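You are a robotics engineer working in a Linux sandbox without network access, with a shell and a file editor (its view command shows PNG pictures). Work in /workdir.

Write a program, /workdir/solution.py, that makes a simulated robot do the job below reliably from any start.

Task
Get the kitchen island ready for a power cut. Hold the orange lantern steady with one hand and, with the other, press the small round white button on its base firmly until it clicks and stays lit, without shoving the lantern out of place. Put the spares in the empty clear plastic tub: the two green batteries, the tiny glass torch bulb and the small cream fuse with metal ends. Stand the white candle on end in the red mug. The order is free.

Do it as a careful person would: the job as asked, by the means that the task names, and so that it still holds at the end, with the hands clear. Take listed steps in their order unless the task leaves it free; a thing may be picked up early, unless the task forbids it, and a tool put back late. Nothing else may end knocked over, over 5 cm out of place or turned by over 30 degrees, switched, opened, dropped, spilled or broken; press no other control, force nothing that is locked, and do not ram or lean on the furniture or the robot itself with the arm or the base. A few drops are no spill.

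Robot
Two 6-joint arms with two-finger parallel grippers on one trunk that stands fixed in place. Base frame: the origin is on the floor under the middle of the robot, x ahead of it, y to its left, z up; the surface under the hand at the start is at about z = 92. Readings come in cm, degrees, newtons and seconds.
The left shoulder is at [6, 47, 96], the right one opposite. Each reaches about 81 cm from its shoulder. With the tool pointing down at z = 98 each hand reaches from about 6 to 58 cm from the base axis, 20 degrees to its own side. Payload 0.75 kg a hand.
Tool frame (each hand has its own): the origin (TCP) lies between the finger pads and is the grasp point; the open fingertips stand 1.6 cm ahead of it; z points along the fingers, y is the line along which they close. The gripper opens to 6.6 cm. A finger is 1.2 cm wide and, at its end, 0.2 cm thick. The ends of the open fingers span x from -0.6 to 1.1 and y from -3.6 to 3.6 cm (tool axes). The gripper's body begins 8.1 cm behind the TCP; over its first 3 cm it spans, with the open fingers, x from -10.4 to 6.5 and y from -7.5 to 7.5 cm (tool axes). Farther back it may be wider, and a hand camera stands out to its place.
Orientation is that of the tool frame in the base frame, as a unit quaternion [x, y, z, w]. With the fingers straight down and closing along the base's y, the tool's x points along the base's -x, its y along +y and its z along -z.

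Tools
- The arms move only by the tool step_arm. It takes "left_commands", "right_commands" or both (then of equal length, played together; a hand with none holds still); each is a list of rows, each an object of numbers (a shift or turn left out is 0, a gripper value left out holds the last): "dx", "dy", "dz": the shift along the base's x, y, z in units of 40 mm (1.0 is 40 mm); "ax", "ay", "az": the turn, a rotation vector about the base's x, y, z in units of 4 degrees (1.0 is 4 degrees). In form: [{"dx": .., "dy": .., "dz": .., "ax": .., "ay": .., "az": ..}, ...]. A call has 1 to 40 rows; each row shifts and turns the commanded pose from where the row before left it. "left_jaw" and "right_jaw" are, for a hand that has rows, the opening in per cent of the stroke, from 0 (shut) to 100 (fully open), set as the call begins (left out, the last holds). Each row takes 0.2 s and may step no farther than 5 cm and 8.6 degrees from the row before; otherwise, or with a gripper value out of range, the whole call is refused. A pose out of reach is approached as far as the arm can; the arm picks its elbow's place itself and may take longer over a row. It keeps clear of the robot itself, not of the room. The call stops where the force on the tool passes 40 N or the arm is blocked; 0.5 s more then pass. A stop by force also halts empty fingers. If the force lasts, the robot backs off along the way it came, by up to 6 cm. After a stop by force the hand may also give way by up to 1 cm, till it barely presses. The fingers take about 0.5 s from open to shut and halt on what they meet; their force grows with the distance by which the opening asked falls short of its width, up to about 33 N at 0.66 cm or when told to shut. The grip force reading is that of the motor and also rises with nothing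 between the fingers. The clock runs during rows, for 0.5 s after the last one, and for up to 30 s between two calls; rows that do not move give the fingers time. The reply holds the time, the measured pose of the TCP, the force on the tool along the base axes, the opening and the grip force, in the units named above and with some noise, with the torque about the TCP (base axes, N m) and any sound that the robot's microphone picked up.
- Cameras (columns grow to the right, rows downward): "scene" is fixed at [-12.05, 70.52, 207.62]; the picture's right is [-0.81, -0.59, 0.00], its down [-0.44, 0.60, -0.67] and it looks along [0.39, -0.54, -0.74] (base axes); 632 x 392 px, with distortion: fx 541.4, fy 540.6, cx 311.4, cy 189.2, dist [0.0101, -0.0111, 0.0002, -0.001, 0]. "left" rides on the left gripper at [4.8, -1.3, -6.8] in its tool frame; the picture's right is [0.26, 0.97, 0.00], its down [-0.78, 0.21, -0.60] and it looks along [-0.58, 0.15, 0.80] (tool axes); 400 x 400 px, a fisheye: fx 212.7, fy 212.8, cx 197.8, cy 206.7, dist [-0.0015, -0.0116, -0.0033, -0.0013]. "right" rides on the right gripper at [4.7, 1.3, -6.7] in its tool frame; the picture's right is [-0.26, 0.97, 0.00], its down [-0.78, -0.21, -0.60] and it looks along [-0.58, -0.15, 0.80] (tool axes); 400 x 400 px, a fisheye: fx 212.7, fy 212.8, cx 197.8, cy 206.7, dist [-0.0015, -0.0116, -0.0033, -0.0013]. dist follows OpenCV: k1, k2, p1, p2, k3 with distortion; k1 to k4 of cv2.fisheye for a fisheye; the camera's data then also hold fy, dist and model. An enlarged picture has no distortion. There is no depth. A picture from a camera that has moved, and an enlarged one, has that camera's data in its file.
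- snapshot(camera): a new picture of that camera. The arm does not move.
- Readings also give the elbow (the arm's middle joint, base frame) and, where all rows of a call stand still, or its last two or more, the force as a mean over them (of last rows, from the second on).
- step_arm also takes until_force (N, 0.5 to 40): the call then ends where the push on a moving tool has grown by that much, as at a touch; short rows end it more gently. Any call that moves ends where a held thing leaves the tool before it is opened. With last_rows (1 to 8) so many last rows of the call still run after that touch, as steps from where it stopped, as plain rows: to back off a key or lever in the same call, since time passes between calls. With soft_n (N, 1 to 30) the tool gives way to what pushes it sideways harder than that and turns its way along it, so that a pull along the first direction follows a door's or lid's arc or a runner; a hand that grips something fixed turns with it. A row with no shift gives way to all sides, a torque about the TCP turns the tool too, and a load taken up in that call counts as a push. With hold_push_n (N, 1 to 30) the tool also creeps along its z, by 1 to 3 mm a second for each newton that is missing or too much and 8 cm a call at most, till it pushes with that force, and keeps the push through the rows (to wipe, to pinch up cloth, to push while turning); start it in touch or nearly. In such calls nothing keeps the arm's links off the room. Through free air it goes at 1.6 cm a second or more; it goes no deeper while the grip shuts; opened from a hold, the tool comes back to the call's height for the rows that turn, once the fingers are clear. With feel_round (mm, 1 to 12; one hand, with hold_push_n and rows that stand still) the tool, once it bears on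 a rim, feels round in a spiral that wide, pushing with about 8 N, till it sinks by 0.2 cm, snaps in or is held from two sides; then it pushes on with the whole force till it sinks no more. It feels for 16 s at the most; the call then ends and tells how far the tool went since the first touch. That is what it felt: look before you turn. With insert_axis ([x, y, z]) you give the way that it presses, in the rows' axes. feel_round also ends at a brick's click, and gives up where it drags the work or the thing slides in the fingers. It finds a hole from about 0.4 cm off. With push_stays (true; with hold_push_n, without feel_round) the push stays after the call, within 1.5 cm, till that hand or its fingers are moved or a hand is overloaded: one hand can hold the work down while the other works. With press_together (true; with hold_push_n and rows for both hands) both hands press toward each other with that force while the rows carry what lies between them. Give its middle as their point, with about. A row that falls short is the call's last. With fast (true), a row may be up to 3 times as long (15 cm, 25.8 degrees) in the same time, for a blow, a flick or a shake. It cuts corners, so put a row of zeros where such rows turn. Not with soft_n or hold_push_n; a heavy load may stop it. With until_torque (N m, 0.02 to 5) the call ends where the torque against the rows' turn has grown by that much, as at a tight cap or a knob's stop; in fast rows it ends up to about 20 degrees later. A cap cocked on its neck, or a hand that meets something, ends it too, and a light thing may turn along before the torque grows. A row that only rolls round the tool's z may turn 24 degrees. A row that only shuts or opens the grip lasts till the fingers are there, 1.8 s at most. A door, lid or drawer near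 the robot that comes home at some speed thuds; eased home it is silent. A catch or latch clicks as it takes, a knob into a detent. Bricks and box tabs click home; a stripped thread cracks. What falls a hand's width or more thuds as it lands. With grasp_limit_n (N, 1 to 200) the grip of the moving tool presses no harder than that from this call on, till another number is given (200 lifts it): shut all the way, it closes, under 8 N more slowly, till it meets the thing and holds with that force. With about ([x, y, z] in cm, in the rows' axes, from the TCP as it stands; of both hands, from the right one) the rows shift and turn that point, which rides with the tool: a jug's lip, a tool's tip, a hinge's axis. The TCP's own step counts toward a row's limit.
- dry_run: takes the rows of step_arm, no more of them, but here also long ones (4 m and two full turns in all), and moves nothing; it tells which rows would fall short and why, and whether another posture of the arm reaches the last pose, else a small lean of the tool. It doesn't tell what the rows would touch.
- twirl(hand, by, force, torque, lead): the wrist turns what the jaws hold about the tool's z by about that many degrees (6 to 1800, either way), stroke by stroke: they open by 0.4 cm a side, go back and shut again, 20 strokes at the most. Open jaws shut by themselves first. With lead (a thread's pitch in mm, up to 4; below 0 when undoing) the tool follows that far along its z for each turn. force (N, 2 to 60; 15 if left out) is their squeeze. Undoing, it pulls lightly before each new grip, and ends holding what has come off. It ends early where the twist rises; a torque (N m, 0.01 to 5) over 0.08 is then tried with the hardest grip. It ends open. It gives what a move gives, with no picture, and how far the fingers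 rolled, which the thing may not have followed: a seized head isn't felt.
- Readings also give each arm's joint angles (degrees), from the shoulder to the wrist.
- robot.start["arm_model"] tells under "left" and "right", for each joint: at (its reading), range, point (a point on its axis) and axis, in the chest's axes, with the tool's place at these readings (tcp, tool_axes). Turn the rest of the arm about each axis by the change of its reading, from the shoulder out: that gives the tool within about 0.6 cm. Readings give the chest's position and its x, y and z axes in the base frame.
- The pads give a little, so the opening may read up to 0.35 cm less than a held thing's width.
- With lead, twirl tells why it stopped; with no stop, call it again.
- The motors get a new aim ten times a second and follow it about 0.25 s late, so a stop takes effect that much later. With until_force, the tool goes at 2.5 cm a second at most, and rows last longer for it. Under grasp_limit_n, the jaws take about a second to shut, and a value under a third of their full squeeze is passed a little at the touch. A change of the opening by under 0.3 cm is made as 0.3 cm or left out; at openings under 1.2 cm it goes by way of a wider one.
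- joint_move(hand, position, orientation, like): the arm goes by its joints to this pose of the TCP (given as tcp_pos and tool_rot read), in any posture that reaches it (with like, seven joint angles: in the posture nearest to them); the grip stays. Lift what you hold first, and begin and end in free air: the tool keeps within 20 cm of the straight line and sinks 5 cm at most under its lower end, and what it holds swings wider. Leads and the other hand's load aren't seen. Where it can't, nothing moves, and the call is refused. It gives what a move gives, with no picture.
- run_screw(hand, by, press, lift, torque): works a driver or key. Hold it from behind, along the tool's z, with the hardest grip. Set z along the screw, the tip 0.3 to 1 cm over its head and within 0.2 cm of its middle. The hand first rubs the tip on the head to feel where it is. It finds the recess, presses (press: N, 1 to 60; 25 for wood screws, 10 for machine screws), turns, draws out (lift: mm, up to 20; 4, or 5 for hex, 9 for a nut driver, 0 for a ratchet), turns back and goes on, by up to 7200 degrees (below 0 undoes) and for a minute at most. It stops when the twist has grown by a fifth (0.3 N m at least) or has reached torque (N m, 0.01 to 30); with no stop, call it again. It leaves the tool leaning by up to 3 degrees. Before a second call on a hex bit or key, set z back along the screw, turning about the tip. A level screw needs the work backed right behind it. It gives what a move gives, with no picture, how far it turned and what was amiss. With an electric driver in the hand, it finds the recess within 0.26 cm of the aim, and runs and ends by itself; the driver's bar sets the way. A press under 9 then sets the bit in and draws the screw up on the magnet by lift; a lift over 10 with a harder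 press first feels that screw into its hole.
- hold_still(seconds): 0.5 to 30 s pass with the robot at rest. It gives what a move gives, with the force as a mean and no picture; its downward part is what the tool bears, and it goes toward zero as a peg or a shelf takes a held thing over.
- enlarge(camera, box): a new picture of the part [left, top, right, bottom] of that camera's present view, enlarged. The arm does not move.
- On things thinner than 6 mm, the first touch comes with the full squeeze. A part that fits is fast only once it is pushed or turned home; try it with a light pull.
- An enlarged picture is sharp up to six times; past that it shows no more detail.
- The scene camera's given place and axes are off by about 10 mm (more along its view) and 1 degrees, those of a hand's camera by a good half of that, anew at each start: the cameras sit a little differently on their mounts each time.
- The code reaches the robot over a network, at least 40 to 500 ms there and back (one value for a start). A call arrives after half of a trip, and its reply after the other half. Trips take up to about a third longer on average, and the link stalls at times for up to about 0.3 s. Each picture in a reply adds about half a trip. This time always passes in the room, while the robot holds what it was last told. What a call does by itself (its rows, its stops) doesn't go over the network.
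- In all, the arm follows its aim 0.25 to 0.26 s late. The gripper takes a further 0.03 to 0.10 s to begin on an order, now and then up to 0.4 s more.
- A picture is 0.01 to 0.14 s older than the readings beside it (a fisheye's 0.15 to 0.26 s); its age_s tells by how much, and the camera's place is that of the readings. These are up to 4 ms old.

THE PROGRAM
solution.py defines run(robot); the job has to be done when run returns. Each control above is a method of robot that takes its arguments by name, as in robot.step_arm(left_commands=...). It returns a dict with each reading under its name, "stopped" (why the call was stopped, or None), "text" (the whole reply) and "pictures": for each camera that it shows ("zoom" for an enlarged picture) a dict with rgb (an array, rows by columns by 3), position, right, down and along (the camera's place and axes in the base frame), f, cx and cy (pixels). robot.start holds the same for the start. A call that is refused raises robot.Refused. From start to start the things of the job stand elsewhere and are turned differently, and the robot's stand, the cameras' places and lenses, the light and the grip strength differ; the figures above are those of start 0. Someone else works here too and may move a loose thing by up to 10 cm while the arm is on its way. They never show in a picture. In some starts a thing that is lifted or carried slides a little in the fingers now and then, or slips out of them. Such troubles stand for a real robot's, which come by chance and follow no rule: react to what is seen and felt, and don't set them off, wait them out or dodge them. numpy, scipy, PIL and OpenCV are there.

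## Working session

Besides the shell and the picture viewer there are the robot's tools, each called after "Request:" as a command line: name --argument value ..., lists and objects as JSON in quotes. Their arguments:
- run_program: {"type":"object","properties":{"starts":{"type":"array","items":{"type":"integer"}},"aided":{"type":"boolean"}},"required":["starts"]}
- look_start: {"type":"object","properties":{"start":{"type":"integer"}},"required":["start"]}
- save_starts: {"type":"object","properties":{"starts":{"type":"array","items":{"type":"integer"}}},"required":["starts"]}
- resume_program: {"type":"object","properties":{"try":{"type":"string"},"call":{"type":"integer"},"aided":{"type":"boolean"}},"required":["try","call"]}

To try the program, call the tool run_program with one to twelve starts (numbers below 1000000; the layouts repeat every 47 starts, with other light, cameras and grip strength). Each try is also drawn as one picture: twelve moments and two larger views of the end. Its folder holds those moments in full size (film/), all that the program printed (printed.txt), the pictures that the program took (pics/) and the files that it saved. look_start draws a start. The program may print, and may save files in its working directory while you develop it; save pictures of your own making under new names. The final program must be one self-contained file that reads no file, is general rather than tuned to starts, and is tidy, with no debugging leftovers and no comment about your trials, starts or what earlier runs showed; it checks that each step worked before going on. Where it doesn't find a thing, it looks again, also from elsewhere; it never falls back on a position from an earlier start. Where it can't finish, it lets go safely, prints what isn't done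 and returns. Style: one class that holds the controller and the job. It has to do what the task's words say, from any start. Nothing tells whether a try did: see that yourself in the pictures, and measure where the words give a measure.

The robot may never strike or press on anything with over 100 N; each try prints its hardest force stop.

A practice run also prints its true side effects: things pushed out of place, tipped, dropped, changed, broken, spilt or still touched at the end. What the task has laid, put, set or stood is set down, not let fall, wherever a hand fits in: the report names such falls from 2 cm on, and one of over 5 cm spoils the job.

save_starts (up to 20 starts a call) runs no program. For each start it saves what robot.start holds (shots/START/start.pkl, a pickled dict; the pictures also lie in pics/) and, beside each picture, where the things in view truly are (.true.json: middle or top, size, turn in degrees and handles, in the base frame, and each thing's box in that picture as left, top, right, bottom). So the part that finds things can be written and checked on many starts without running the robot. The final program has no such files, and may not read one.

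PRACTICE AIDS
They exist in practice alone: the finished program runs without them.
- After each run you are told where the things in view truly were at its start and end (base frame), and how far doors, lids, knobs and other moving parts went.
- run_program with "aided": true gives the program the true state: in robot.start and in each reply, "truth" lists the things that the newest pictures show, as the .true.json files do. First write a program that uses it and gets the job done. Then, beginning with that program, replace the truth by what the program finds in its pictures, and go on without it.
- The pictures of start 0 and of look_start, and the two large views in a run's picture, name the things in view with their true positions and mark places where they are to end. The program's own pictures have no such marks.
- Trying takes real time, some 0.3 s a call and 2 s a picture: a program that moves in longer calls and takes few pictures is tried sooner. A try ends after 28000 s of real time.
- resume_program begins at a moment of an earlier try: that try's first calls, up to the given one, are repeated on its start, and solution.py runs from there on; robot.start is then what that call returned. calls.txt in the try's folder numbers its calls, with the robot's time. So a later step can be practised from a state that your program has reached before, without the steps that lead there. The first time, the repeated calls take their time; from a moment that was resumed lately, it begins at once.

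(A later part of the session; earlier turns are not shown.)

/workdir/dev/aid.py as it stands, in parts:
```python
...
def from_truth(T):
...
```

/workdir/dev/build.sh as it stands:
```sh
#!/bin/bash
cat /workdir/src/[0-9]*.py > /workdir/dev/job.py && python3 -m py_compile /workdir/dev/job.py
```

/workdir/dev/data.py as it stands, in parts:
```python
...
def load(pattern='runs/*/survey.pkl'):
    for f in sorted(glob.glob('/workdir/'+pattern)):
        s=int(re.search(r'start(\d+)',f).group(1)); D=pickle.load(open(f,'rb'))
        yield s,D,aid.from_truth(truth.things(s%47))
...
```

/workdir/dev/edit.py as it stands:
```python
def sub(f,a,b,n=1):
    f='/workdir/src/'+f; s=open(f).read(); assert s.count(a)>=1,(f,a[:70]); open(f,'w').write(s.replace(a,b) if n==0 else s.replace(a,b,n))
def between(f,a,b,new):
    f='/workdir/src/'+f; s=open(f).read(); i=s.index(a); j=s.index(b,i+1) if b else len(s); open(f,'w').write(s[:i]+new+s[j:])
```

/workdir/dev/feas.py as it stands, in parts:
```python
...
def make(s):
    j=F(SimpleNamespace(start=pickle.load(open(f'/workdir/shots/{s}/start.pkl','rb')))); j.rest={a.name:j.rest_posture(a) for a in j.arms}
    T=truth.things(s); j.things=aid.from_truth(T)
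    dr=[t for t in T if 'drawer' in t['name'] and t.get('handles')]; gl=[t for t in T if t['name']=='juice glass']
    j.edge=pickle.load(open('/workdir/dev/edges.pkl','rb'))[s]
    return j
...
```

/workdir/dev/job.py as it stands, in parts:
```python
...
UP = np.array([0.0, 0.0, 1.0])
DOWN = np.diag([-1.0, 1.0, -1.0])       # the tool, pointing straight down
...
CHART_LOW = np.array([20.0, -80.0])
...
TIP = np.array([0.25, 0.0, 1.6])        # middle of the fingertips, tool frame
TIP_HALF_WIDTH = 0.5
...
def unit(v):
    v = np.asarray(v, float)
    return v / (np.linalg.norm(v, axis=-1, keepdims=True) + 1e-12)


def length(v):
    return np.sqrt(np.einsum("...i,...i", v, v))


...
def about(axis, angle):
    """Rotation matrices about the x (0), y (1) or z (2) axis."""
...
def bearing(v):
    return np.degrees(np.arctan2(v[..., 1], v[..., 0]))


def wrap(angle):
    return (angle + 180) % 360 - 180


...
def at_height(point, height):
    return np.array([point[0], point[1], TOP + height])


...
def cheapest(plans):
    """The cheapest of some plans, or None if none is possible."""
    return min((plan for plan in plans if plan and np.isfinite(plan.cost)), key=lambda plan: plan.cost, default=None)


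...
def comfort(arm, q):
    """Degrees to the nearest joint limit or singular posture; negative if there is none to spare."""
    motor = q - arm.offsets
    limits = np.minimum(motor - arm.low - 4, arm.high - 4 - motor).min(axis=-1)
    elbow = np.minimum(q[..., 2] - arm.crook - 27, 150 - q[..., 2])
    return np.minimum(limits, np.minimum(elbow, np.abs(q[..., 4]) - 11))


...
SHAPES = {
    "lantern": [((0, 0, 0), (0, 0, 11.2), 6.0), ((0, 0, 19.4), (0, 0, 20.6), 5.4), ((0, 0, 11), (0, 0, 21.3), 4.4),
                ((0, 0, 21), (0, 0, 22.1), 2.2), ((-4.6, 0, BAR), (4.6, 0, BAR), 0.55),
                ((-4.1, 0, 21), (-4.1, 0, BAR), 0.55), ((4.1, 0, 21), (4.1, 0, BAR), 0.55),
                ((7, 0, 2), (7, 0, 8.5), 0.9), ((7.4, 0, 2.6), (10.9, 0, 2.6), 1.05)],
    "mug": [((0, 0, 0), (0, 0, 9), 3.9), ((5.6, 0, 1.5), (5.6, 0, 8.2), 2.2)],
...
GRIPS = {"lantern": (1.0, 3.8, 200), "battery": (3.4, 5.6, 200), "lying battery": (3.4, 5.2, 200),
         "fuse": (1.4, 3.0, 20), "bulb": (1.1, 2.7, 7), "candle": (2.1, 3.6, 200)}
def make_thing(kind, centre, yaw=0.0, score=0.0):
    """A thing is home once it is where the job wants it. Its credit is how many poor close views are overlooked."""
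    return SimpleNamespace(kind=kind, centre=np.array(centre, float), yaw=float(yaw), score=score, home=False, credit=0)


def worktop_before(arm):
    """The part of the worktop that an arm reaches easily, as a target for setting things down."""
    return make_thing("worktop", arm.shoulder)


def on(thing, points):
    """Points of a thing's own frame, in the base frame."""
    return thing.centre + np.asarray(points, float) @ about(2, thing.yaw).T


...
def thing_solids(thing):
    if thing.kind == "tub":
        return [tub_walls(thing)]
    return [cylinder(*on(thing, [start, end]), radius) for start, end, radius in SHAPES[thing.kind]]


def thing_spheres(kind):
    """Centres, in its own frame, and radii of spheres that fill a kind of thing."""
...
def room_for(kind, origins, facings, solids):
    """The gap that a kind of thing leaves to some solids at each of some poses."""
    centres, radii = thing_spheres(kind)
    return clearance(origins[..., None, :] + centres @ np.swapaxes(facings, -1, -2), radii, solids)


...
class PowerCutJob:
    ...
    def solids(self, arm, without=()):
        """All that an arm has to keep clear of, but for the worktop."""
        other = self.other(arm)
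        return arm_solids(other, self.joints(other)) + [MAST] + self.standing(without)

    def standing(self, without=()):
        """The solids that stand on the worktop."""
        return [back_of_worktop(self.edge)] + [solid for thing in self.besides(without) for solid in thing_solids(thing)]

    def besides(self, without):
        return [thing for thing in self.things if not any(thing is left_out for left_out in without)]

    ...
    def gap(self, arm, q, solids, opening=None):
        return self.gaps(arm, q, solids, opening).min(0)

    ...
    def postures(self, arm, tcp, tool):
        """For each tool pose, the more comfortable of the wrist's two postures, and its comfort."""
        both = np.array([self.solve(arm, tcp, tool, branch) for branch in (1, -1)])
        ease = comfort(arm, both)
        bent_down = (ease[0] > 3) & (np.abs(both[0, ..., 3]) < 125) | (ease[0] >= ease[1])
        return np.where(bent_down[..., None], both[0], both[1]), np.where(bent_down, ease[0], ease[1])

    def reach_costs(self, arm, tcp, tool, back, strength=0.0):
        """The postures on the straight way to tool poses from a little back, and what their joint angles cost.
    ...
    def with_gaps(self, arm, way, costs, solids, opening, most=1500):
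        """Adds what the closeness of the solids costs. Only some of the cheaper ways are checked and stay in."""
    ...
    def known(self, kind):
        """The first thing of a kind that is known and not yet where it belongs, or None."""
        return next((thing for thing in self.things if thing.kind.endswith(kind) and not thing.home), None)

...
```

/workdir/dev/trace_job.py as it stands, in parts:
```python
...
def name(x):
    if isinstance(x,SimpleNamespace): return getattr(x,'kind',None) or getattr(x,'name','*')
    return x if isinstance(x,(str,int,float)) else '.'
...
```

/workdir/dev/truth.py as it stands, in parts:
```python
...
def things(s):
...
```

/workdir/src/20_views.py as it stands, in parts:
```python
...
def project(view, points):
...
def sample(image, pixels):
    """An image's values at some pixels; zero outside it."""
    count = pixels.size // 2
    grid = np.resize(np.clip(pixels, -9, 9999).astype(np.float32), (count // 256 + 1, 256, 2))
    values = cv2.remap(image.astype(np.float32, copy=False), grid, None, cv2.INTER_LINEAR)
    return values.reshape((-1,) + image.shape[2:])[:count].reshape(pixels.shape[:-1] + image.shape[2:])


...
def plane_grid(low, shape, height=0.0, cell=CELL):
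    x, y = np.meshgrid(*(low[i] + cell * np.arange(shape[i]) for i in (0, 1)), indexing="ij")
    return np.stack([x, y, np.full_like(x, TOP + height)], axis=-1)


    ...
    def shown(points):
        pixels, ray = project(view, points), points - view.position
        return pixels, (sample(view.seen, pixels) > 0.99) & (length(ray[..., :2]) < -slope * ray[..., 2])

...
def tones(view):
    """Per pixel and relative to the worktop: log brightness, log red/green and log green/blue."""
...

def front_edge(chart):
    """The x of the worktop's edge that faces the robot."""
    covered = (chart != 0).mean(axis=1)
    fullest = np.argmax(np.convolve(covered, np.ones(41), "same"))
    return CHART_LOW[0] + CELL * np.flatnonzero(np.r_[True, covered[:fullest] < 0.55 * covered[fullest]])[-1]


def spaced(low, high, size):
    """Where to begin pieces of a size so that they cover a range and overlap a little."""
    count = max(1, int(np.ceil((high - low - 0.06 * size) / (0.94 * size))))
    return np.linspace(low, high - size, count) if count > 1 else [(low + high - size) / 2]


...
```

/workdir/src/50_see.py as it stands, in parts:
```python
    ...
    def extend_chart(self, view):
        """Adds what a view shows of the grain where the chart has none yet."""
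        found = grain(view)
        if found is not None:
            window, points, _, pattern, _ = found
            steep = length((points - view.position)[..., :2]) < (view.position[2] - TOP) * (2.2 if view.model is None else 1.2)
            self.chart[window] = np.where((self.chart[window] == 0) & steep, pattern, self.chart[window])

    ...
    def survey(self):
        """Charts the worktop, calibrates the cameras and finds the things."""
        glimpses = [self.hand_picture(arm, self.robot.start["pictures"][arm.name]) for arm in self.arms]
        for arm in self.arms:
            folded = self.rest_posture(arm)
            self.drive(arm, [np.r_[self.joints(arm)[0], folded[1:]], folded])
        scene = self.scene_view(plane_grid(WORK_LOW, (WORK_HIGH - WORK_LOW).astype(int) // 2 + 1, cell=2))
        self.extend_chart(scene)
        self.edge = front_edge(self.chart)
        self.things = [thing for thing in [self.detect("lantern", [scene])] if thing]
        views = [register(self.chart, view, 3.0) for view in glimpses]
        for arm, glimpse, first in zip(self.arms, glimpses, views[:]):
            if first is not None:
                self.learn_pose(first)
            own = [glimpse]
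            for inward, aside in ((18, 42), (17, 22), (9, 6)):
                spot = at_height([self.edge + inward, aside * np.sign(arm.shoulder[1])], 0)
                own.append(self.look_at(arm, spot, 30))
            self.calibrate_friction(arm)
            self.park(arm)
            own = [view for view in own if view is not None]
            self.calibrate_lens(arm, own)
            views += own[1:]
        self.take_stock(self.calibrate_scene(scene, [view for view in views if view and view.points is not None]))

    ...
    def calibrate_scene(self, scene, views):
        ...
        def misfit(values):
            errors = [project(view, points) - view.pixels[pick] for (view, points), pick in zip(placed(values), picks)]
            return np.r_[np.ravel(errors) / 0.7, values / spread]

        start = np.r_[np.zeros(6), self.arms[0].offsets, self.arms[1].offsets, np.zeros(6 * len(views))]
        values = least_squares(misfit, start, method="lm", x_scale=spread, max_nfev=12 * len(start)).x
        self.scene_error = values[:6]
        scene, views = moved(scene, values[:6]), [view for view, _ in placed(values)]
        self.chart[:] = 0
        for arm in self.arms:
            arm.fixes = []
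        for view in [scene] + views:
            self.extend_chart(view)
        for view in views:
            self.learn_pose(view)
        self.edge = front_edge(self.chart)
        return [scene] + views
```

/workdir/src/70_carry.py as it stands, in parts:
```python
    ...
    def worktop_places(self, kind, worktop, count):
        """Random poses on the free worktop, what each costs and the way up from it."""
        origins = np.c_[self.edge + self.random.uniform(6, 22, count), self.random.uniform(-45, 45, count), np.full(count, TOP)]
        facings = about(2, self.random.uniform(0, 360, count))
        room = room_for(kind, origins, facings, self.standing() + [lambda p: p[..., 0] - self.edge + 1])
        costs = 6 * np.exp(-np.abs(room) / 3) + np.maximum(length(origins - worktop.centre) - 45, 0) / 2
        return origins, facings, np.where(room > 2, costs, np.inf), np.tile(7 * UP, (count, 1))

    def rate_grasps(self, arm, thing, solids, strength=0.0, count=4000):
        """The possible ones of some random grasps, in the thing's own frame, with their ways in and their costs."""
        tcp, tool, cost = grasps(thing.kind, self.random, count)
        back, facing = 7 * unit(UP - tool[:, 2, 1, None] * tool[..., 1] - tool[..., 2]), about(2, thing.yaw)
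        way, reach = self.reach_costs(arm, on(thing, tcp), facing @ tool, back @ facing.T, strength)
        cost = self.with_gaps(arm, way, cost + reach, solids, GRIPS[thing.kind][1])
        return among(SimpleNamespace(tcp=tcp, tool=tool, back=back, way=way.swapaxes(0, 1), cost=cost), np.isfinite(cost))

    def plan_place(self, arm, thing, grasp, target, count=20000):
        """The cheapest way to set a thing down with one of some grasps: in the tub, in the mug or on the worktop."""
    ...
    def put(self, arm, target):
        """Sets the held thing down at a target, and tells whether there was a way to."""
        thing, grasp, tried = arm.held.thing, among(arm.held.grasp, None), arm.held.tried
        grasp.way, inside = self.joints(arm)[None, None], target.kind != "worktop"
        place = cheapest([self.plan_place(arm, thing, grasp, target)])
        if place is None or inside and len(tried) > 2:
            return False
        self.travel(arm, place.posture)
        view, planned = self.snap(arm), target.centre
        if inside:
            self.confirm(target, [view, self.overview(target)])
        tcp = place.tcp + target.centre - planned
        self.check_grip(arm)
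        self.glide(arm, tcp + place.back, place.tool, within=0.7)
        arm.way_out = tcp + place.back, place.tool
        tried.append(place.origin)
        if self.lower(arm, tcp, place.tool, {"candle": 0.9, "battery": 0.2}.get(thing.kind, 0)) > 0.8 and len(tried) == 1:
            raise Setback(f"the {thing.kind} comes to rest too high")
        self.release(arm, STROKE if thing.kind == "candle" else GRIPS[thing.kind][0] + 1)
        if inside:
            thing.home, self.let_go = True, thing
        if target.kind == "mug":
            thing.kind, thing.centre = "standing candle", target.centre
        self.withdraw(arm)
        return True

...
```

```bash
cd /workdir; PYTHONPATH=dev python3 - <<'E'
from edit import sub, between
between('20_views.py','def front_edge(chart)','def spaced(','''def front_edge(view):
    """The x of the worktop's edge that faces the robot, beyond which the darker floor shows."""
    points = plane_grid([CHART_LOW[0], -50], (170, 400), cell=0.25)
    pixels = project(view, points)
    levels, seen = np.exp(sample(tones(view), pixels)[..., 0]), sample(view.seen, pixels) > 0.99
    profile = [np.percentile(row[shown], 65) if shown.sum() > 20 else 0 for row, shown in zip(levels, seen)]
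    return points[np.argmin(np.cumsum(np.minimum(profile, 1) - 0.76)), 0, 0]


''')
sub('50_see.py','''            self.chart[window] = np.where((self.chart[window] == 0) & steep, pattern, self.chart[window])''',
'''            blank = (self.chart[window] == 0) & (points[..., 0] > self.edge + 0.6)
            self.chart[window] = np.where(blank & steep, pattern, self.chart[window])''')
sub('50_see.py','''        self.extend_chart(scene)
        self.edge = front_edge(self.chart)
''','''        self.edge = front_edge(scene)
        self.extend_chart(scene)
''')
sub('50_see.py','''        self.chart[:] = 0
''','''        self.chart[:], self.edge = 0, front_edge(scene)
''')
sub('50_see.py','''        self.edge = front_edge(self.chart)
        return''','''        return''')
sub('70_carry.py','self.random.uniform(6, 22, count)','self.random.uniform(8, 22, count)')
sub('70_carry.py','''STROKE if thing.kind == "candle" else''','''STROKE if target.kind == "mug" else''')
E
bash dev/build.sh; cat dev/truth.py; cat > dev/feas2.py <<'E'
import sys; sys.path.insert(0,'/workdir/dev')
from feas import *
for s in map(int,sys.argv[1:]):
    j=make(s); out=''
    for k in ('fuse','bulb','battery','battery','candle'):
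        t=j.known(k); c=j.known('mug' if k=='candle' else 'tub')
        if t is None or c is None: out+=f' {k} ?'; continue
        opts=[j.rate_grasps(a,t,j.solids(a)) for a in j.arms]
        p=cheapest(j.plan_place(a,t,g,c) for a,g in zip(j.arms,opts))
        out+=f' | {k[:3]} {len(opts[0].cost)}/{len(opts[1].cost)} '
        if p: out+=f'{p.arm.name[0]}{p.cost:.0f}'
        else:
            near=worktop_before(min(j.arms,key=lambda a:length(a.shoulder-c.centre)))
            p=cheapest(j.plan_place(a,t,g,near) for a,g in zip(j.arms,opts))
            out+=f'STAGE {p.arm.name[0]}{p.cost:.0f}' if p else 'NONE'
        if p and 'STAGE' not in out.split('|')[-1] and k!='candle':
            t.centre=at_height(p.origin,0); t.yaw=bearing(p.facing[:,0]); t.home=True
        else: j.things=j.besides([t])
    print(s,f'e{j.edge:.0f}',out,flush=True)
E
(python3 dev/feas2.py $(seq 0 16) > /tmp/f1.txt & python3 dev/feas2.py $(seq 17 33) > /tmp/f2.txt; wait); cat /tmp/f1.txt /tmp/f2.txt
```

```text
import json,os
def things(s):
    T=[]
    for c in ('scene','left','right'):
        f=f'/workdir/shots/{s}/pics/000_{c}.true.json'
        if not os.path.exists(f): continue
        for t in json.load(open(f))['things']:
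            if not any(u['name']==t['name'] and u['centre']==t['centre'] for u in T): T.append(t)
    return T
0 e30  | fus 1255/0 l4 | bul 918/0 l5 | bat 1473/0 l7 | bat 1320/0 l8 | can 76/864 r3
1 e35  | fus 1355/0 l5 bulb ? | bat 1496/0 l6 | bat 1452/0 l6 | can 270/195 r4
2 e30  | fus 1207/0 l6 | bul 983/1376 l6 | bat 1459/411 l6 | bat 1433/0 STAGE l2 | can 0/910 r3
3 e33  | fus 1440/78 l6 | bul 1426/57 l8 | bat 1481/0 l9 | bat 1433/0 l18 | can 0/1394 r3
4 e30  | fus 1357/0 l6 | bul 1144/1029 l7 | bat 1478/0 l16 | bat 1470/0 l22 | can 0/1350 r3
5 e35  | fus 1052/0 l4 | bul 28/0 l6 | bat 1175/0 l6 | bat 1434/0 STAGE l3 | can 121/831 r3
6 e45  | fus 1364/0 l15 | bul 1249/0 STAGE l7 | bat 1498/0 l16 | bat 1098/0 l20 | can 0/1229 r4
7 e39  | fus 458/0 l4 | bul 60/0 l5 | bat 1463/0 l5 | bat 987/0 l13 | can 809/1048 r5
8 e38  | fus 219/0 l4 | bul 1432/0 l4 | bat 1410/0 l5 | bat 0/0 NONE | can 0/1361 r4
9 e39  | fus 1457/0 l10 | bul 1152/0 l12 | bat 1337/0 l10 | bat 1500/0 STAGE l2 | can 15/304 r4
10 e34  | fus 705/943 l8 | bul 279/910 l11 | bat 1500/256 l18 | bat 733/0 l18 | can 58/216 r6
11 e35  | fus 794/0 l5 | bul 1239/190 l7 | bat 1485/0 l8 | bat 1486/0 l20 | can 187/378 r7
12 e30  | fus 1246/1374 r11 | bul 21/1266 l14 | bat 1496/4 r19 | bat 831/0 l18 | can 0/1225 r4
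13 e30  | fus 1277/0 l4 | bul 1460/133 l6 | bat 1445/0 l12 | bat 1460/0 l11 | can 471/1110 r5
14 e30  | fus 1418/1 r9 | bul 1409/156 r7 | bat 1271/0 STAGE l11 | bat 1469/0 STAGE l11 | can 0/1354 r3
15 e46  | fus 1462/0 l12 | bul 263/0 l14 | bat 160/0 l16 | bat 1500/0 STAGE l5 | can 0/1233 r3
16 e34  | fus 106/956 l13 | bul 471/254 l14 | bat 1499/0 l18 | bat 1021/28 STAGE l3 | can 0/1359 r4
17 e30  | fus 597/347 l13 | bul 696/1443 l14 | bat 1437/0 l19 | bat 1499/197 r19 | can 0/1302 r3
18 e34  | fus 1431/0 l9 | bul 953/1093 l12 | bat 1494/0 l13 | bat 1476/0 l19 | can 0/1442 r3
19 e34  | fus 360/0 l9 | bul 401/110 STAGE l6 | bat 1497/0 l9 | bat 456/0 l12 | can 0/1373 r4
20 e38  | fus 1310/0 l5 | bul 1348/0 l7 | bat 1328/0 l8 | bat 1460/0 l18 | can 0/1465 r4
21 e34  | fus 1151/0 l8 | bul 44/1448 l14 | bat 1500/242 l17 | bat 796/0 l20 | can 0/1327 r4
22 e30  | fus 1161/0 l5 | bul 1437/1155 l6 | bat 1497/0 l17 | bat 838/0 l20 | can 192/55 r6
23 e34  | fus 1144/0 l10 | bul 1346/1002 l9 | bat 1500/0 l17 | bat 1475/0 l19 | can 0/865 r4
24 e30  | fus 250/1279 r11 | bul 1092/25 r17 | bat 1486/1185 l11 | bat 1478/0 l16 | can 0/733 r3
25 e30  | fus 1444/0 l6 | bul 0/0 NONE | bat 1436/196 l6 | bat 1435/0 STAGE l2 | can 5/1152 r3
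26 e35  | fus 904/0 STAGE l16 | bul 55/1411 r14 | bat 1500/478 r15 | bat 1499/0 l18 | can 0/959 r4
27 e34  | fus 1328/694 l11 | bul 1358/357 l13 | bat 1497/0 l18 | bat 929/0 l22 | can 0/983 r4
28 e30  | fus 1461/0 l4 | bul 662/160 l6 | bat 1486/0 l7 | bat 163/0 l19 | can 380/1259 r4
29 e43  | fus 1429/0 l9 | bul 1413/0 l13 | bat 568/0 l20 | bat 1500/0 STAGE l3 | can 0/1309 r4
30 e30  | fus 452/478 l6 | bul 1271/2 l9 | bat 1454/0 l8 | bat 1425/0 l21 | can 0/303 r4
31 e34  | fus 1331/0 l7 | bul 892/828 l8 | bat 1497/0 l8 | bat 308/0 l19 | can 0/1069 r6
32 e33  | fus 823/607 l7 | bul 348/1134 l9 | bat 1499/39 l10 | bat 1415/0 STAGE l2 | can 19/1229 r4
33 e35  | fus 512/0 l5 | bul 1187/401 l6 | bat 412/0 l9 | bat 1495/0 l11 | can 726/1460 r3
```

```bash
cd /workdir; cat > dev/feas3.py <<'E'
import sys; sys.path.insert(0,'/workdir/dev')
from feas import *
for s in map(int,sys.argv[1:]):
    j=make(s); c=j.known('tub'); print(s,'edge',j.edge,[(t.kind[:3],t.centre[:2].round(1).tolist(),round(t.yaw)) for t in j.things])
    for k in ('fuse','bulb','battery','battery'):
        t=j.known(k)
        if t is None: continue
        opts=[j.rate_grasps(a,t,j.solids(a)) for a in j.arms]
        p=cheapest(j.plan_place(a,t,g,c) for a,g in zip(j.arms,opts))
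        if p:
            a=p.arm; q=j.postures(a,p.tcp[None],p.tool[None])[0]
            print('  ',k,a.name,f'{p.cost:.1f} g{p.grasp.cost:.1f}','at',(p.origin-c.centre)@about(2,c.yaw),'yaw',round(wrap(bearing(p.facing[:,0])-c.yaw)),'z',p.tool[:,2].round(2),'gap',j.gap(a,q,j.solids(a,[t]),GRIPS[k][0]+1).round(2),'comf',comfort(a,q).round(0))
            t.centre=at_height(p.origin,0); t.yaw=bearing(p.facing[:,0]); t.home=True
        else: print('  ',k,'none'); j.things=j.besides([t])
E
python3 dev/feas3.py 2 5 9 14 15 16 8 25 4 27
```

```text
2 edge 29.5 [('lan', [48.9, -12.1], 57), ('bat', [37.4, 9.3], 55), ('tub', [51.9, 11.5], -15), ('bat', [46.3, 26.6], 151), ('bul', [32.5, 3.8], 30), ('fus', [35.8, 25.5], -177), ('can', [36.0, -22.0], -90), ('mug', [41.3, -37.4], -28)]
   fuse left 5.8 g2.6 at [ 0.6 -1.9  2.6] yaw 179 z [ 0.3 -0.3 -0.9] gap [1.6] comf [27.]
   bulb left 5.9 g1.8 at [3.3 1.3 1.9] yaw 11 z [ 0.5  0.  -0.8] gap [0.7] comf [26.]
   battery left 6.3 g1.6 at [-1.5  1.7  0.6] yaw 94 z [ 0.4 -0.  -0.9] gap [0.5] comf [27.]
   battery none
5 edge 34.8 [('lan', [50.2, 7.1], -100), ('bat', [39.3, 42.9], 106), ('tub', [54.6, 30.9], 1), ('bat', [45.3, 43.3], 118), ('bul', [57.2, 17.9], 155), ('fus', [38.2, 34.9], 45), ('can', [38.7, -11.3], -65), ('mug', [45.7, -28.2], -123)]
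   fuse left 4.2 g1.7 at [ 2.2 -0.6  1. ] yaw 73 z [ 0.2 -0.  -1. ] gap [1.] comf [36.]
   bulb left 6.2 g3.8 at [-1.8  1.6  1.1] yaw 180 z [ 0.   0.2 -1. ] gap [1.] comf [27.]
   battery left 5.8 g1.4 at [-1.7 -1.2  0.6] yaw 40 z [ 0.2 -0.1 -1. ] gap [0.9] comf [40.]
   battery none
9 edge 39.0 [('lan', [57.8, -8.6], 4), ('bat', [56.4, 30.4], 172), ('tub', [62.9, 18.5], -1), ('bat', [52.5, 42.9], -72), ('bul', [52.1, 25.0], -65), ('fus', [42.5, 34.1], 139), ('can', [46.7, -6.8], -87), ('mug', [46.3, -31.2], -165)]
   fuse left 9.8 g3.6 at [ 1.1 -2.5  2.2] yaw -4 z [ 0.6 -0.2 -0.8] gap [0.5] comf [21.]
   bulb left 12.0 g3.1 at [1.8 1.1 4.1] yaw -57 z [ 0.5 -0.3 -0.8] gap [1.2] comf [20.]
   battery left 9.5 g1.9 at [-1.4  0.6  0.7] yaw -136 z [ 0.6 -0.1 -0.8] gap [0.4] comf [24.]
   battery none
14 edge 30.5 [('lan', [58.0, -26.7], 176), ('bat', [49.9, 19.1], 27), ('tub', [46.5, -9.9], -105), ('bat', [46.4, 26.1], -146), ('bul', [38.8, 0.4], -88), ('fus', [44.9, 10.8], 1), ('can', [35.1, -44.7], -120), ('mug', [52.0, -54.6], -94)]
   fuse right 9.1 g5.5 at [-1.6  0.8  1.6] yaw 81 z [ 0.5 -0.1 -0.9] gap [0.5] comf [29.]
   bulb right 6.5 g2.9 at [ 1.3 -0.6  0.8] yaw -1 z [-0.   0.2 -1. ] gap [0.8] comf [25.]
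   battery none
   battery none
15 edge 45.7 [('lan', [52.7, -5.7], -114), ('bat', [67.7, 26.6], 74), ('tub', [64.8, 16.3], -100), ('bat', [59.2, 41.0], -150), ('bul', [53.9, 8.5], 94), ('fus', [49.2, 31.3], 112), ('can', [51.7, -23.7], -88), ('mug', [65.5, -33.9], -133)]
   fuse left 11.6 g2.5 at [-0.8  0.7  4.5] yaw -100 z [ 0.7 -0.2 -0.7] gap [0.9] comf [23.]
   bulb left 14.1 g2.9 at [2.8 2.1 4.2] yaw -160 z [ 0.6 -0.4 -0.7] gap [0.4] comf [13.]
   battery left 16.2 g2.2 at [ 2.7 -1.   2.4] yaw 171 z [ 0.5 -0.5 -0.7] gap [0.4] comf [25.]
   battery none
16 edge 34.4 [('lan', [53.0, -19.8], 109), ('bat', [39.4, 24.9], 71), ('tub', [57.6, 6.1], 88), ('bat', [48.1, 11.6], 90), ('bul', [46.9, -8.8], 134), ('fus', [46.1, 2.2], 35), ('can', [37.9, -23.4], -94), ('mug', [55.9, -37.3], -177)]
   fuse left 12.8 g3.9 at [-0.7 -1.6  4.5] yaw -96 z [ 0.6 -0.4 -0.7] gap [1.1] comf [21.]
   bulb left 13.6 g3.3 at [-3.3  0.9  4.1] yaw 55 z [ 0.4 -0.5 -0.8] gap [0.5] comf [18.]
   battery left 18.1 g2.0 at [2.4 1.7 2.7] yaw -124 z [ 0.2 -0.6 -0.8] gap [0.7] comf [20.]
   battery none
8 edge 37.6 [('lan', [54.9, -1.0], 3), ('bat', [49.9, 42.7], -66), ('tub', [50.8, 26.7], 107), ('bat', [64.7, 34.6], -62), ('bul', [41.1, 14.8], -15), ('fus', [51.5, 15.4], 91), ('can', [49.5, -25.9], 106), ('mug', [60.6, -35.7], 53)]
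   fuse left 4.0 g2.7 at [-0.5  0.3  1. ] yaw -1 z [ 0.1 -0.1 -1. ] gap [1.7] comf [41.]
   bulb left 4.2 g1.8 at [-1.6 -2.8  0.9] yaw -94 z [ 0.3 -0.1 -1. ] gap [1.3] comf [30.]
   battery left 5.1 g1.1 at [-0.7  3.   0.4] yaw 154 z [ 0.1  0.  -1. ] gap [1.] comf [36.]
   battery none
25 edge 29.5 [('lan', [46.8, -8.3], -148), ('bat', [38.5, 13.6], -134), ('tub', [52.3, 14.1], -97), ('bat', [45.1, 34.2], 65), ('bul', [50.6, 3.0], -91), ('fus', [32.8, 26.3], -93), ('can', [33.4, -16.8], -79), ('mug', [42.0, -40.6], -23)]
   fuse left 5.8 g2.2 at [1.3 0.6 0.9] yaw -99 z [ 0.3 -0.2 -0.9] gap [1.] comf [14.]
   bulb none
   battery left 6.1 g1.8 at [-1.8 -0.1  0.4] yaw -62 z [ 0.5  0.1 -0.9] gap [0.6] comf [32.]
   battery none
4 edge 29.5 [('lan', [48.1, -21.1], 67), ('bat', [36.6, 23.7], -20), ('tub', [52.3, 9.0], 0), ('bat', [44.9, 37.2], -37), ('bul', [33.9, -2.1], 125), ('fus', [32.9, 11.6], -12), ('can', [33.6, -20.3], -113), ('mug', [44.4, -40.9], 107)]
   fuse left 6.2 g1.8 at [ 0.  -2.6  2.1] yaw -20 z [ 0.3 -0.3 -0.9] gap [1.] comf [20.]
   bulb left 6.9 g2.1 at [0.3 0.1 1.2] yaw -172 z [ 0.4 -0.2 -0.9] gap [0.6] comf [24.]
   battery left 15.5 g2.0 at [-0.8  2.7  2.5] yaw 6 z [ 0.1 -0.6 -0.8] gap [0.8] comf [30.]
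   battery left 21.8 g1.9 at [3.1 2.9 3.5] yaw 41 z [ 0.6 -0.1 -0.8] gap [0.4] comf [27.]
27 edge 34.4 [('lan', [53.0, -18.4], 172), ('bat', [43.8, 28.9], -108), ('tub', [53.2, 3.9], 101), ('bat', [58.4, 31.1], 34), ('bul', [40.3, 4.1], 97), ('fus', [37.9, 11.7], -106), ('can', [39.9, -34.9], 53), ('mug', [56.9, -35.6], 106)]
   fuse left 11.1 g2.7 at [-0.8 -1.2  3.3] yaw -172 z [ 0.4 -0.5 -0.8] gap [0.9] comf [24.]
   bulb left 13.1 g2.6 at [-1.   1.2  3.9] yaw 17 z [ 0.3 -0.5 -0.8] gap [0.4] comf [18.]
   battery left 18.1 g1.9 at [3.4 1.8 2.3] yaw 6 z [ 0.1 -0.6 -0.8] gap [0.4] comf [24.]
   battery left 22.1 g2.6 at [ 3.4 -3.2  3.8] yaw -126 z [ 0.7 -0.1 -0.7] gap [0.4] comf [19.]
```

```bash
cd /workdir; cat > /tmp/t.py <<'E'
import sys; sys.path.insert(0,'/workdir/dev')
from feas import *
E=pickle.load(open('/workdir/dev/edges.pkl','rb'))
T=truth.things(8)
for t in T: print({k:v for k,v in t.items() if k not in('box',)})
for s in range(34):
    T=truth.things(s)
    job=[t for t in T if t['name'] in aid.KINDS]
    oth=[t for t in T if t['name'] not in aid.KINDS and 'centre' in t and t['centre'][2]>92 and 'size' in t and 'switch' not in t['name'] and abs(t['centre'][1])<60]
    o=sorted(oth,key=lambda t:t['centre'][0]-max(t['size'][:2])/2)[:3]
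    print(s,round(E[s],1),'job max x',max(t['centre'][0] for t in job),[(t['name'][:12],round(t['centre'][0]-max(t['size'][:2])/2,1),round(t['centre'][1])) for t in o])
E
python3 /tmp/t.py
```

```text
{'name': 'wind-up lantern', 'centre': [54.9, -1.0, 105.4], 'size': [12.0, 12.0, 26.8], 'yaw': 3.0, 'tilt': 0, 'foot_top_z': [92.0, 118.8], 'handles': [[54.9, -1.0, 118.2]]}
{'name': 'lantern switch', 'centre': [55.2, -7.3, 96.5], 'handles': [[55.2, -7.7, 96.5]], 'moves': 'slides', 'axis': [-0.04, 1.0, 0.0], 'now': -0.0, 'shut_open': [0.0, 0.4]}
{'name': 'torch battery', 'centre': [49.9, 42.7, 95.0], 'size': [3.4, 3.4, 6.1], 'yaw': -66.0, 'tilt': 0, 'foot_top_z': [92.0, 98.1]}
{'name': 'food tub', 'centre': [50.8, 26.7, 95.5], 'size': [12.0, 12.0, 7.0], 'yaw': 107.0, 'tilt': 0, 'foot_top_z': [92.0, 99.0]}
{'name': 'torch battery', 'centre': [64.7, 34.6, 95.0], 'size': [3.4, 3.4, 6.1], 'yaw': -62.0, 'tilt': 0, 'foot_top_z': [92.0, 98.1]}
{'name': 'torch bulb', 'centre': [41.1, 14.8, 92.6], 'size': [1.2, 2.8, 1.2], 'yaw': 75.0, 'tilt': 0, 'foot_top_z': [92.0, 93.2]}
{'name': 'cartridge fuse', 'centre': [51.5, 15.4, 92.7], 'size': [1.4, 5.0, 1.4], 'yaw': 1.0, 'tilt': 0, 'foot_top_z': [92.0, 93.4]}
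{'name': 'household candle', 'centre': [49.5, -25.9, 93.0], 'size': [2.1, 16.0, 2.1], 'yaw': 16.0, 'tilt': 0, 'foot_top_z': [92.0, 94.1]}
{'name': 'red mug', 'centre': [61.8, -34.1, 96.5], 'size': [11.7, 7.8, 9.0], 'yaw': 53.0, 'tilt': 0, 'foot_top_z': [92.0, 101.0], 'handles': [[64.9, -30.0, 97.1]]}
0 29.8 job max x 50.4 [('juice glass', 59.3, 5), ('coconut piec', 62.0, 19), ('coconut piec', 62.0, 25)]
1 34.8 job max x 55.0 [('juice glass', 63.3, 45)]
2 29.5 job max x 51.9 [('sugar cane s', 57.7, 48), ('juice glass', 58.3, 30), ('sugar cane s', 61.3, 48)]
3 32.8 job max x 55.7 []
4 29.5 job max x 52.3 [('sugar cane s', 57.7, 48), ('juice glass', 58.3, -28), ('juice glass', 58.3, 30)]
5 34.8 job max x 57.2 []
6 44.7 job max x 66.2 []
7 39.2 job max x 62.0 []
8 37.6 job max x 64.7 []
9 39.0 job max x 62.9 []
10 34.5 job max x 58.7 [('sugar cane s', 62.7, 43), ('juice glass', 63.3, -33), ('sugar cane s', 66.3, 43)]
11 34.8 job max x 57.6 []
12 29.5 job max x 52.6 [('sugar cane s', 57.7, 38), ('juice glass', 58.3, -38), ('juice glass', 59.3, -15)]
13 29.8 job max x 51.7 [('fried planta', 65.8, -38)]
14 30.5 job max x 58.0 [('sugar cane s', 57.7, 38), ('juice glass', 59.3, -15), ('sugar cane s', 61.3, 38)]
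15 45.7 job max x 67.7 []
16 34.4 job max x 57.6 [('sugar cane s', 62.7, 43)]
17 29.5 job max x 52.7 [('sugar cane s', 57.7, 38), ('juice glass', 58.3, -38), ('juice glass', 59.3, -15)]
18 34.5 job max x 56.5 [('sugar cane s', 62.7, 43), ('juice glass', 63.3, -33), ('sugar cane s', 66.3, 43)]
19 34.4 job max x 57.8 [('sugar cane s', 62.7, 43)]
20 38.1 job max x 59.0 []
21 33.9 job max x 58.2 [('sugar cane s', 62.7, 43)]
22 29.5 job max x 53.1 [('sugar cane s', 57.7, 48), ('juice glass', 58.3, 30), ('sugar cane s', 61.3, 48)]
23 34.5 job max x 55.8 [('sugar cane s', 62.7, 53), ('juice glass', 63.3, 35), ('sugar cane s', 66.3, 53)]
24 30.5 job max x 49.8 [('sugar cane s', 57.7, 38), ('juice glass', 59.3, -15), ('sugar cane s', 61.3, 38)]
25 29.5 job max x 52.3 [('sugar cane s', 57.7, 48), ('juice glass', 58.3, 30), ('juice glass', 58.3, -28)]
26 35.3 job max x 55.4 [('sugar cane s', 62.7, 43)]
27 34.4 job max x 58.4 [('sugar cane s', 62.7, 43)]
28 29.8 job max x 54.0 [('coconut piec', 62.0, 19), ('coconut piec', 62.0, 25), ('fried planta', 65.8, -38)]
29 42.9 job max x 65.0 []
30 29.8 job max x 52.5 [('juice glass', 58.3, -28), ('fried planta', 65.8, -48), ('fried planta', 65.8, -44)]
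31 34.2 job max x 59.6 []
32 32.8 job max x 55.9 []
33 34.8 job max x 56.7 []
```

```bash
cd /workdir; cat > /tmp/t.py <<'E'
import sys; sys.path.insert(0,'/workdir/dev')
from feas import *
import collections
D=collections.defaultdict(list)
for s in range(34):
    T=aid.from_truth(truth.things(s))
    for a in T:
        for b in T:
            if a is not b and a.kind in('bulb','fuse','candle','battery'):
                c,r=thing_spheres(a.kind)
                D[a.kind,b.kind].append(min((x(on(a,c))-r).min() for x in thing_solids(b)))
for k,v in sorted(D.items()): print(k,np.sort(v)[:6])
E
python3 /tmp/t.py; grep -h "bulb" runs/019_start1/log.txt | head -8
```

```text
('battery', 'battery') [2.6 2.6 3.  3.  4.4 4.4]
('battery', 'bulb') [3.8 4.1 4.2 7.9 9.1 9.9]
('battery', 'candle') [14.  20.8 21.3 21.6 26.4 26.6]
('battery', 'fuse') [2.5 2.6 2.7 4.  4.7 5.6]
('battery', 'lantern') [12.5 15.7 16.1 16.6 17.5 18.4]
('battery', 'mug') [38.  38.6 41.2 42.4 43.2 43.9]
('battery', 'tub') [2.1 2.2 2.9 3.  4.  4.2]
('bulb', 'battery') [ 3.6  4.1  4.2  7.9  9.1 10. ]
('bulb', 'candle') [ 8.2  8.6  8.7  9.1  9.4 10. ]
('bulb', 'fuse') [4.  4.1 4.3 4.6 4.8 5. ]
('bulb', 'lantern') [1.1 2.8 3.9 4.3 5.6 6.2]
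('bulb', 'mug') [12.6 24.5 24.5 27.1 28.3 30.8]
('bulb', 'tub') [2.2 2.4 3.6 3.9 4.3 4.3]
('candle', 'battery') [13.6 20.5 21.2 21.3 26.  26.5]
('candle', 'bulb') [7.8 8.2 8.8 9.1 9.5 9.7]
('candle', 'fuse') [ 4.  13.3 14.3 14.8 16.3 19.3]
('candle', 'lantern') [1.1 1.4 2.1 2.4 3.4 3.4]
('candle', 'mug') [4.1 4.5 4.6 4.6 4.7 5.4]
('candle', 'tub') [10.1 12.6 13.  13.5 14.3 14.6]
('fuse', 'battery') [2.5 2.6 2.8 4.1 4.7 5.7]
('fuse', 'bulb') [4.1 4.2 4.2 4.7 4.8 4.9]
('fuse', 'candle') [ 4.3 13.3 14.5 14.6 16.5 19.7]
('fuse', 'lantern') [ 8.   9.1 10.  10.9 11.1 11.3]
('fuse', 'mug') [30.2 32.9 33.2 35.3 35.4 36.7]
('fuse', 'tub') [2.5 2.6 2.9 3.  3.  3.3]
  28     45s    bulb(53.4,9.2,0.0,114) 0.62 -
  59    105s deliver bulb tub
  59    105s  pick bulb .
  59    105s SETBACK no hand can take the bulb
  61    107s deliver bulb tub
  61    107s  pick bulb .
  61    107s SETBACK no hand can take the bulb
  63    109s deliver bulb tub
```

```bash
cd /workdir; cat > /tmp/t.py <<'E'
import sys; sys.path.insert(0,'/workdir/dev')
from feas import *
import job
def test(j,t,Y,R,T,op,n=30000):
    rnd=np.random.default_rng(1); d=lambda l:rnd.uniform(-l,l,n)
    yaw,roll,tilt=d(Y),d(R),d(T)
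    if Y>80: yaw=90+d(10)
    tools=about(2,yaw)@about(0,roll)@about(1,tilt)@DOWN@about(2,180*rnd.integers(0,2,n))
    r=0.6
    spare=r-0.1-(op/2+0.2)*np.abs(tools[:,2,1])
    depths=np.minimum((spare-TIP_HALF_WIDTH*np.abs(tools[:,2,0]))/-tools[:,2,2],1.2)
    tcp=np.array([0,0,r])+depths[:,None]*tools[...,2]-tools@TIP
    out=[]
    for arm in j.arms:
        mix=rnd.random((n,1))
        back=7*unit(mix*(UP-tools[:,2,1,None]*tools[...,1])-(1-mix)*tools[...,2]); f=about(2,t.yaw)
        way,reach=j.reach_costs(arm,on(t,tcp),f@tools,back@f.T)
        c=j.with_gaps(arm,way,reach,j.solids(arm),op,most=n); ok=np.isfinite(c)
        if ok.any():
            b=np.argmin(c+np.abs(yaw)/10+np.abs(roll)/5)
            out.append(f'{arm.name} {ok.sum()} best c{c[b]:.1f} yaw{yaw[b]:.0f} roll{roll[b]:.0f} tilt{tilt[b]:.0f} spare{spare[b]:.2f} mix{mix[b,0]:.1f}')
    return out
for s in (1,25):
    j=make(s)
    if s==1: j.things.append(make_thing('bulb',[53.4,9.2,92],114))
    j.things=[t for t in j.things if t.kind not in('battery','fuse')]
    t=j.known('bulb'); print(s,[(t.kind[:3],t.centre[:2].round(1).tolist(),round(t.yaw)) for t in j.things])
    for a in ((0,15,50,2.7),(0,15,70,2.2),(0,35,70,2.2),(25,15,60,2.7),(45,15,60,3.0),(90,15,60,4.0)):
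        t0=time.time(); print(a,test(j,t,*a),round(time.time()-t0,1))
E
python3 /tmp/t.py
```

```text
1 [('lan', [55.0, -3.0], -120), ('tub', [54.3, 19.5], 102), ('can', [42.4, -0.4], -80), ('mug', [52.3, -23.7], -20), ('bul', [53.4, 9.2], 114)]
(0, 15, 50, 2.7) [] 0.9
(0, 15, 70, 2.2) [] 0.9
(0, 35, 70, 2.2) ['left 100 best c2.9 yaw0 roll-24 tilt6 spare-0.04 mix0.2'] 0.9
(25, 15, 60, 2.7) [] 0.9
(45, 15, 60, 3.0) ['left 4 best c3.9 yaw-24 roll-14 tilt7 spare0.10 mix0.6'] 0.8
(90, 15, 60, 4.0) ['left 227 best c2.5 yaw81 roll2 tilt50 spare0.43 mix0.6'] 0.7
25 [('lan', [46.8, -8.3], -148), ('tub', [52.3, 14.1], -97), ('bul', [50.6, 3.0], -91), ('can', [33.4, -16.8], -79), ('mug', [42.0, -40.6], -23)]
(0, 15, 50, 2.7) ['left 44 best c2.5 yaw0 roll15 tilt-11 spare0.10 mix0.1'] 0.7
(0, 15, 70, 2.2) ['left 27 best c3.2 yaw0 roll13 tilt-14 spare0.21 mix0.0'] 1.1
(0, 35, 70, 2.2) ['left 137 best c2.8 yaw0 roll16 tilt-12 spare0.14 mix0.2'] 1.2
(25, 15, 60, 2.7) ['left 16 best c2.7 yaw-3 roll14 tilt-13 spare0.12 mix0.1'] 0.9
(45, 15, 60, 3.0) ['left 10 best c2.6 yaw-5 roll14 tilt-13 spare0.08 mix0.1'] 0.8
(90, 15, 60, 4.0) ['left 67 best c3.5 yaw83 roll-2 tilt-56 spare0.43 mix0.2', 'right 9 best c2.9 yaw81 roll11 tilt-58 spare0.06 mix0.3'] 0.9
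```

```bash
cd /workdir; cat > /tmp/t.py <<'E'
import sys; sys.path.insert(0,'/workdir/dev')
from feas import *
import job
def test(j,t,Y,R,T,op,n):
    rnd=np.random.default_rng(1); d=lambda l:rnd.uniform(-l,l,n)
    yaw,roll,tilt=d(Y),d(R),d(T)
    if Y>80: yaw=90+d(10)
    tools=about(2,yaw)@about(0,roll)@about(1,tilt)@DOWN@about(2,180*rnd.integers(0,2,n))
    r=SHAPES[t.kind][0][2]
    spare=r-0.1-0.9*np.abs(tools[:,2,1])
    depths=np.minimum((spare-TIP_HALF_WIDTH*np.abs(tools[:,2,0]))/-tools[:,2,2],1.2)
    tcp=np.array([0,0,r])+depths[:,None]*tools[...,2]-tools@TIP
    tot=0
    for arm in j.arms:
        mix=rnd.random((n,1))
        back=7*unit(mix*(UP-tools[:,2,1,None]*tools[...,1])-(1-mix)*tools[...,2]); f=about(2,t.yaw)
        way,reach=j.reach_costs(arm,on(t,tcp),f@tools,back@f.T)
        c=j.with_gaps(arm,way,reach,j.solids(arm),op,most=n); tot+=np.isfinite(c).sum()
    return tot
rnd=np.random.default_rng(int(sys.argv[1])); N=0; res=[]
while N<200:
    s=rnd.integers(34); j=make(s); j.things=[t for t in j.things if t.kind not in('battery','fuse','bulb')]
    t=make_thing('bulb',[j.edge+rnd.uniform(3,24),rnd.uniform(-10,20),92],rnd.uniform(0,360))
    if room_for('bulb',t.centre[None],about(2,[t.yaw]),j.standing())[0]<2.2: continue
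    N+=1; j.things.append(t)
    if test(j,t,0,12,50,2.7,1000)>3: continue
    print(s,t.centre[:2],round(t.yaw),[test(j,t,*a,20000) for a in ((0,15,50,2.7),(0,30,60,2.4),(25,30,60,2.4),(90,15,60,4.0))],flush=True)
E
(python3 /tmp/t.py 1 > /tmp/f1.txt & python3 /tmp/t.py 2 > /tmp/f2.txt; wait); cat /tmp/f1.txt /tmp/f2.txt
```

```text
16 [57.4 -5.7] 342 [np.int64(0), np.int64(125), np.int64(146), np.int64(0)]
15 [66.1 16.6] 238 [np.int64(0), np.int64(0), np.int64(0), np.int64(0)]
19 [47.7 -3.6] 48 [np.int64(31), np.int64(1205), np.int64(1301), np.int64(1491)]
6 [61.2  1.4] 137 [np.int64(135), np.int64(427), np.int64(354), np.int64(0)]
24 [52.5 -9.5] 109 [np.int64(0), np.int64(0), np.int64(0), np.int64(0)]
7 [63.2 -2.1] 306 [np.int64(0), np.int64(0), np.int64(0), np.int64(885)]
20 [57.1 -9.2] 161 [np.int64(154), np.int64(726), np.int64(541), np.int64(0)]
8 [54.3  8.2] 12 [np.int64(0), np.int64(962), np.int64(761), np.int64(999)]
13 [52.7  0.5] 272 [np.int64(0), np.int64(511), np.int64(564), np.int64(238)]
15 [60.4  5. ] 153 [np.int64(4), np.int64(38), np.int64(195), np.int64(0)]
10 [58.  -4.9] 221 [np.int64(0), np.int64(0), np.int64(0), np.int64(0)]
30 [53.  -2.1] 257 [np.int64(26), np.int64(464), np.int64(549), np.int64(448)]
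33 [54.4 10.3] 152 [np.int64(3), np.int64(606), np.int64(575), np.int64(1)]
14 [47.9 -0.1] 218 [np.int64(0), np.int64(1150), np.int64(1401), np.int64(3693)]
11 [57.4 17.1] 257 [np.int64(106), np.int64(1041), np.int64(1081), np.int64(183)]
26 [57.4 12.6] 64 [np.int64(0), np.int64(1390), np.int64(1657), np.int64(4544)]
12 [49.4 -3. ] 306 [np.int64(0), np.int64(0), np.int64(0), np.int64(0)]
28 [50.9  1.7] 256 [np.int64(57), np.int64(731), np.int64(852), np.int64(3364)]
21 [54.1 -4.2] 329 [np.int64(23), np.int64(680), np.int64(500), np.int64(0)]
27 [54.2  2. ] 162 [np.int64(0), np.int64(0), np.int64(0), np.int64(0)]
27 [55.  -9.7] 170 [np.int64(0), np.int64(0), np.int64(2), np.int64(0)]
9 [61.6 18.6] 175 [np.int64(0), np.int64(0), np.int64(0), np.int64(0)]
28 [53.   1.8] 271 [np.int64(0), np.int64(423), np.int64(480), np.int64(556)]
28 [50.9  2.2] 53 [np.int64(0), np.int64(1056), np.int64(934), np.int64(3433)]
17 [49.  -8.4] 81 [np.int64(0), np.int64(0), np.int64(15), np.int64(0)]
29 [65.9  9.7] 131 [np.int64(0), np.int64(0), np.int64(0), np.int64(0)]
6 [63.5  0.7] 273 [np.int64(0), np.int64(0), np.int64(16), np.int64(12)]
5 [58.1 12.6] 166 [np.int64(0), np.int64(0), np.int64(0), np.int64(0)]
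28 [50.2 11.9] 187 [np.int64(175), np.int64(978), np.int64(640), np.int64(42)]
31 [54.6  9.8] 147 [np.int64(0), np.int64(0), np.int64(35), np.int64(0)]
15 [68.3 -3.9] 49 [np.int64(0), np.int64(0), np.int64(0), np.int64(0)]
15 [59.5  7.8] 310 [np.int64(0), np.int64(361), np.int64(360), np.int64(0)]
15 [56.4  5.7] 2 [np.int64(0), np.int64(1476), np.int64(1277), np.int64(106)]
15 [65.4 -8.4] 352 [np.int64(0), np.int64(0), np.int64(0), np.int64(53)]
8 [60.8 11.3] 266 [np.int64(0), np.int64(266), np.int64(306), np.int64(412)]
13 [52.1  4.5] 237 [np.int64(3), np.int64(1197), np.int64(1305), np.int64(1726)]
32 [55.1 14.5] 124 [np.int64(48), np.int64(51), np.int64(17), np.int64(109)]
21 [56.2 -2.3] 59 [np.int64(0), np.int64(4), np.int64(4), np.int64(0)]
2 [49.5  1.1] 72 [np.int64(8), np.int64(459), np.int64(376), np.int64(1254)]
27 [57.8 -7.1] 157 [np.int64(0), np.int64(0), np.int64(0), np.int64(0)]
21 [51.5 -2.7] 212 [np.int64(0), np.int64(930), np.int64(987), np.int64(10)]
5 [57.4 15.4] 53 [np.int64(0), np.int64(0), np.int64(16), np.int64(0)]
32 [56.5 -6.3] 145 [np.int64(0), np.int64(0), np.int64(0), np.int64(19)]
13 [53.5 -1.2] 71 [np.int64(0), np.int64(109), np.int64(130), np.int64(717)]
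20 [59.5 -6.7] 231 [np.int64(0), np.int64(111), np.int64(44), np.int64(0)]
5 [54.7 -6.3] 163 [np.int64(232), np.int64(1444), np.int64(1499), np.int64(3410)]
31 [46.3  0.5] 85 [np.int64(67), np.int64(1959), np.int64(2283), np.int64(6745)]
11 [58.5 16.7] 130 [np.int64(6), np.int64(432), np.int64(460), np.int64(1594)]
11 [56.3  5.3] 4 [np.int64(0), np.int64(1080), np.int64(1001), np.int64(507)]
8 [60.3 19.6] 357 [np.int64(0), np.int64(80), np.int64(81), np.int64(0)]
30 [52.4 -4.4] 135 [np.int64(51), np.int64(1261), np.int64(1032), np.int64(711)]
22 [46.1  6.9] 313 [np.int64(5), np.int64(8), np.int64(18), np.int64(0)]
12 [51.7 -0.2] 330 [np.int64(0), np.int64(0), np.int64(0), np.int64(0)]
8 [55.9 11.7] 219 [np.int64(62), np.int64(393), np.int64(478), np.int64(1047)]
6 [66.   2.8] 354 [np.int64(0), np.int64(0), np.int64(16), np.int64(0)]
```

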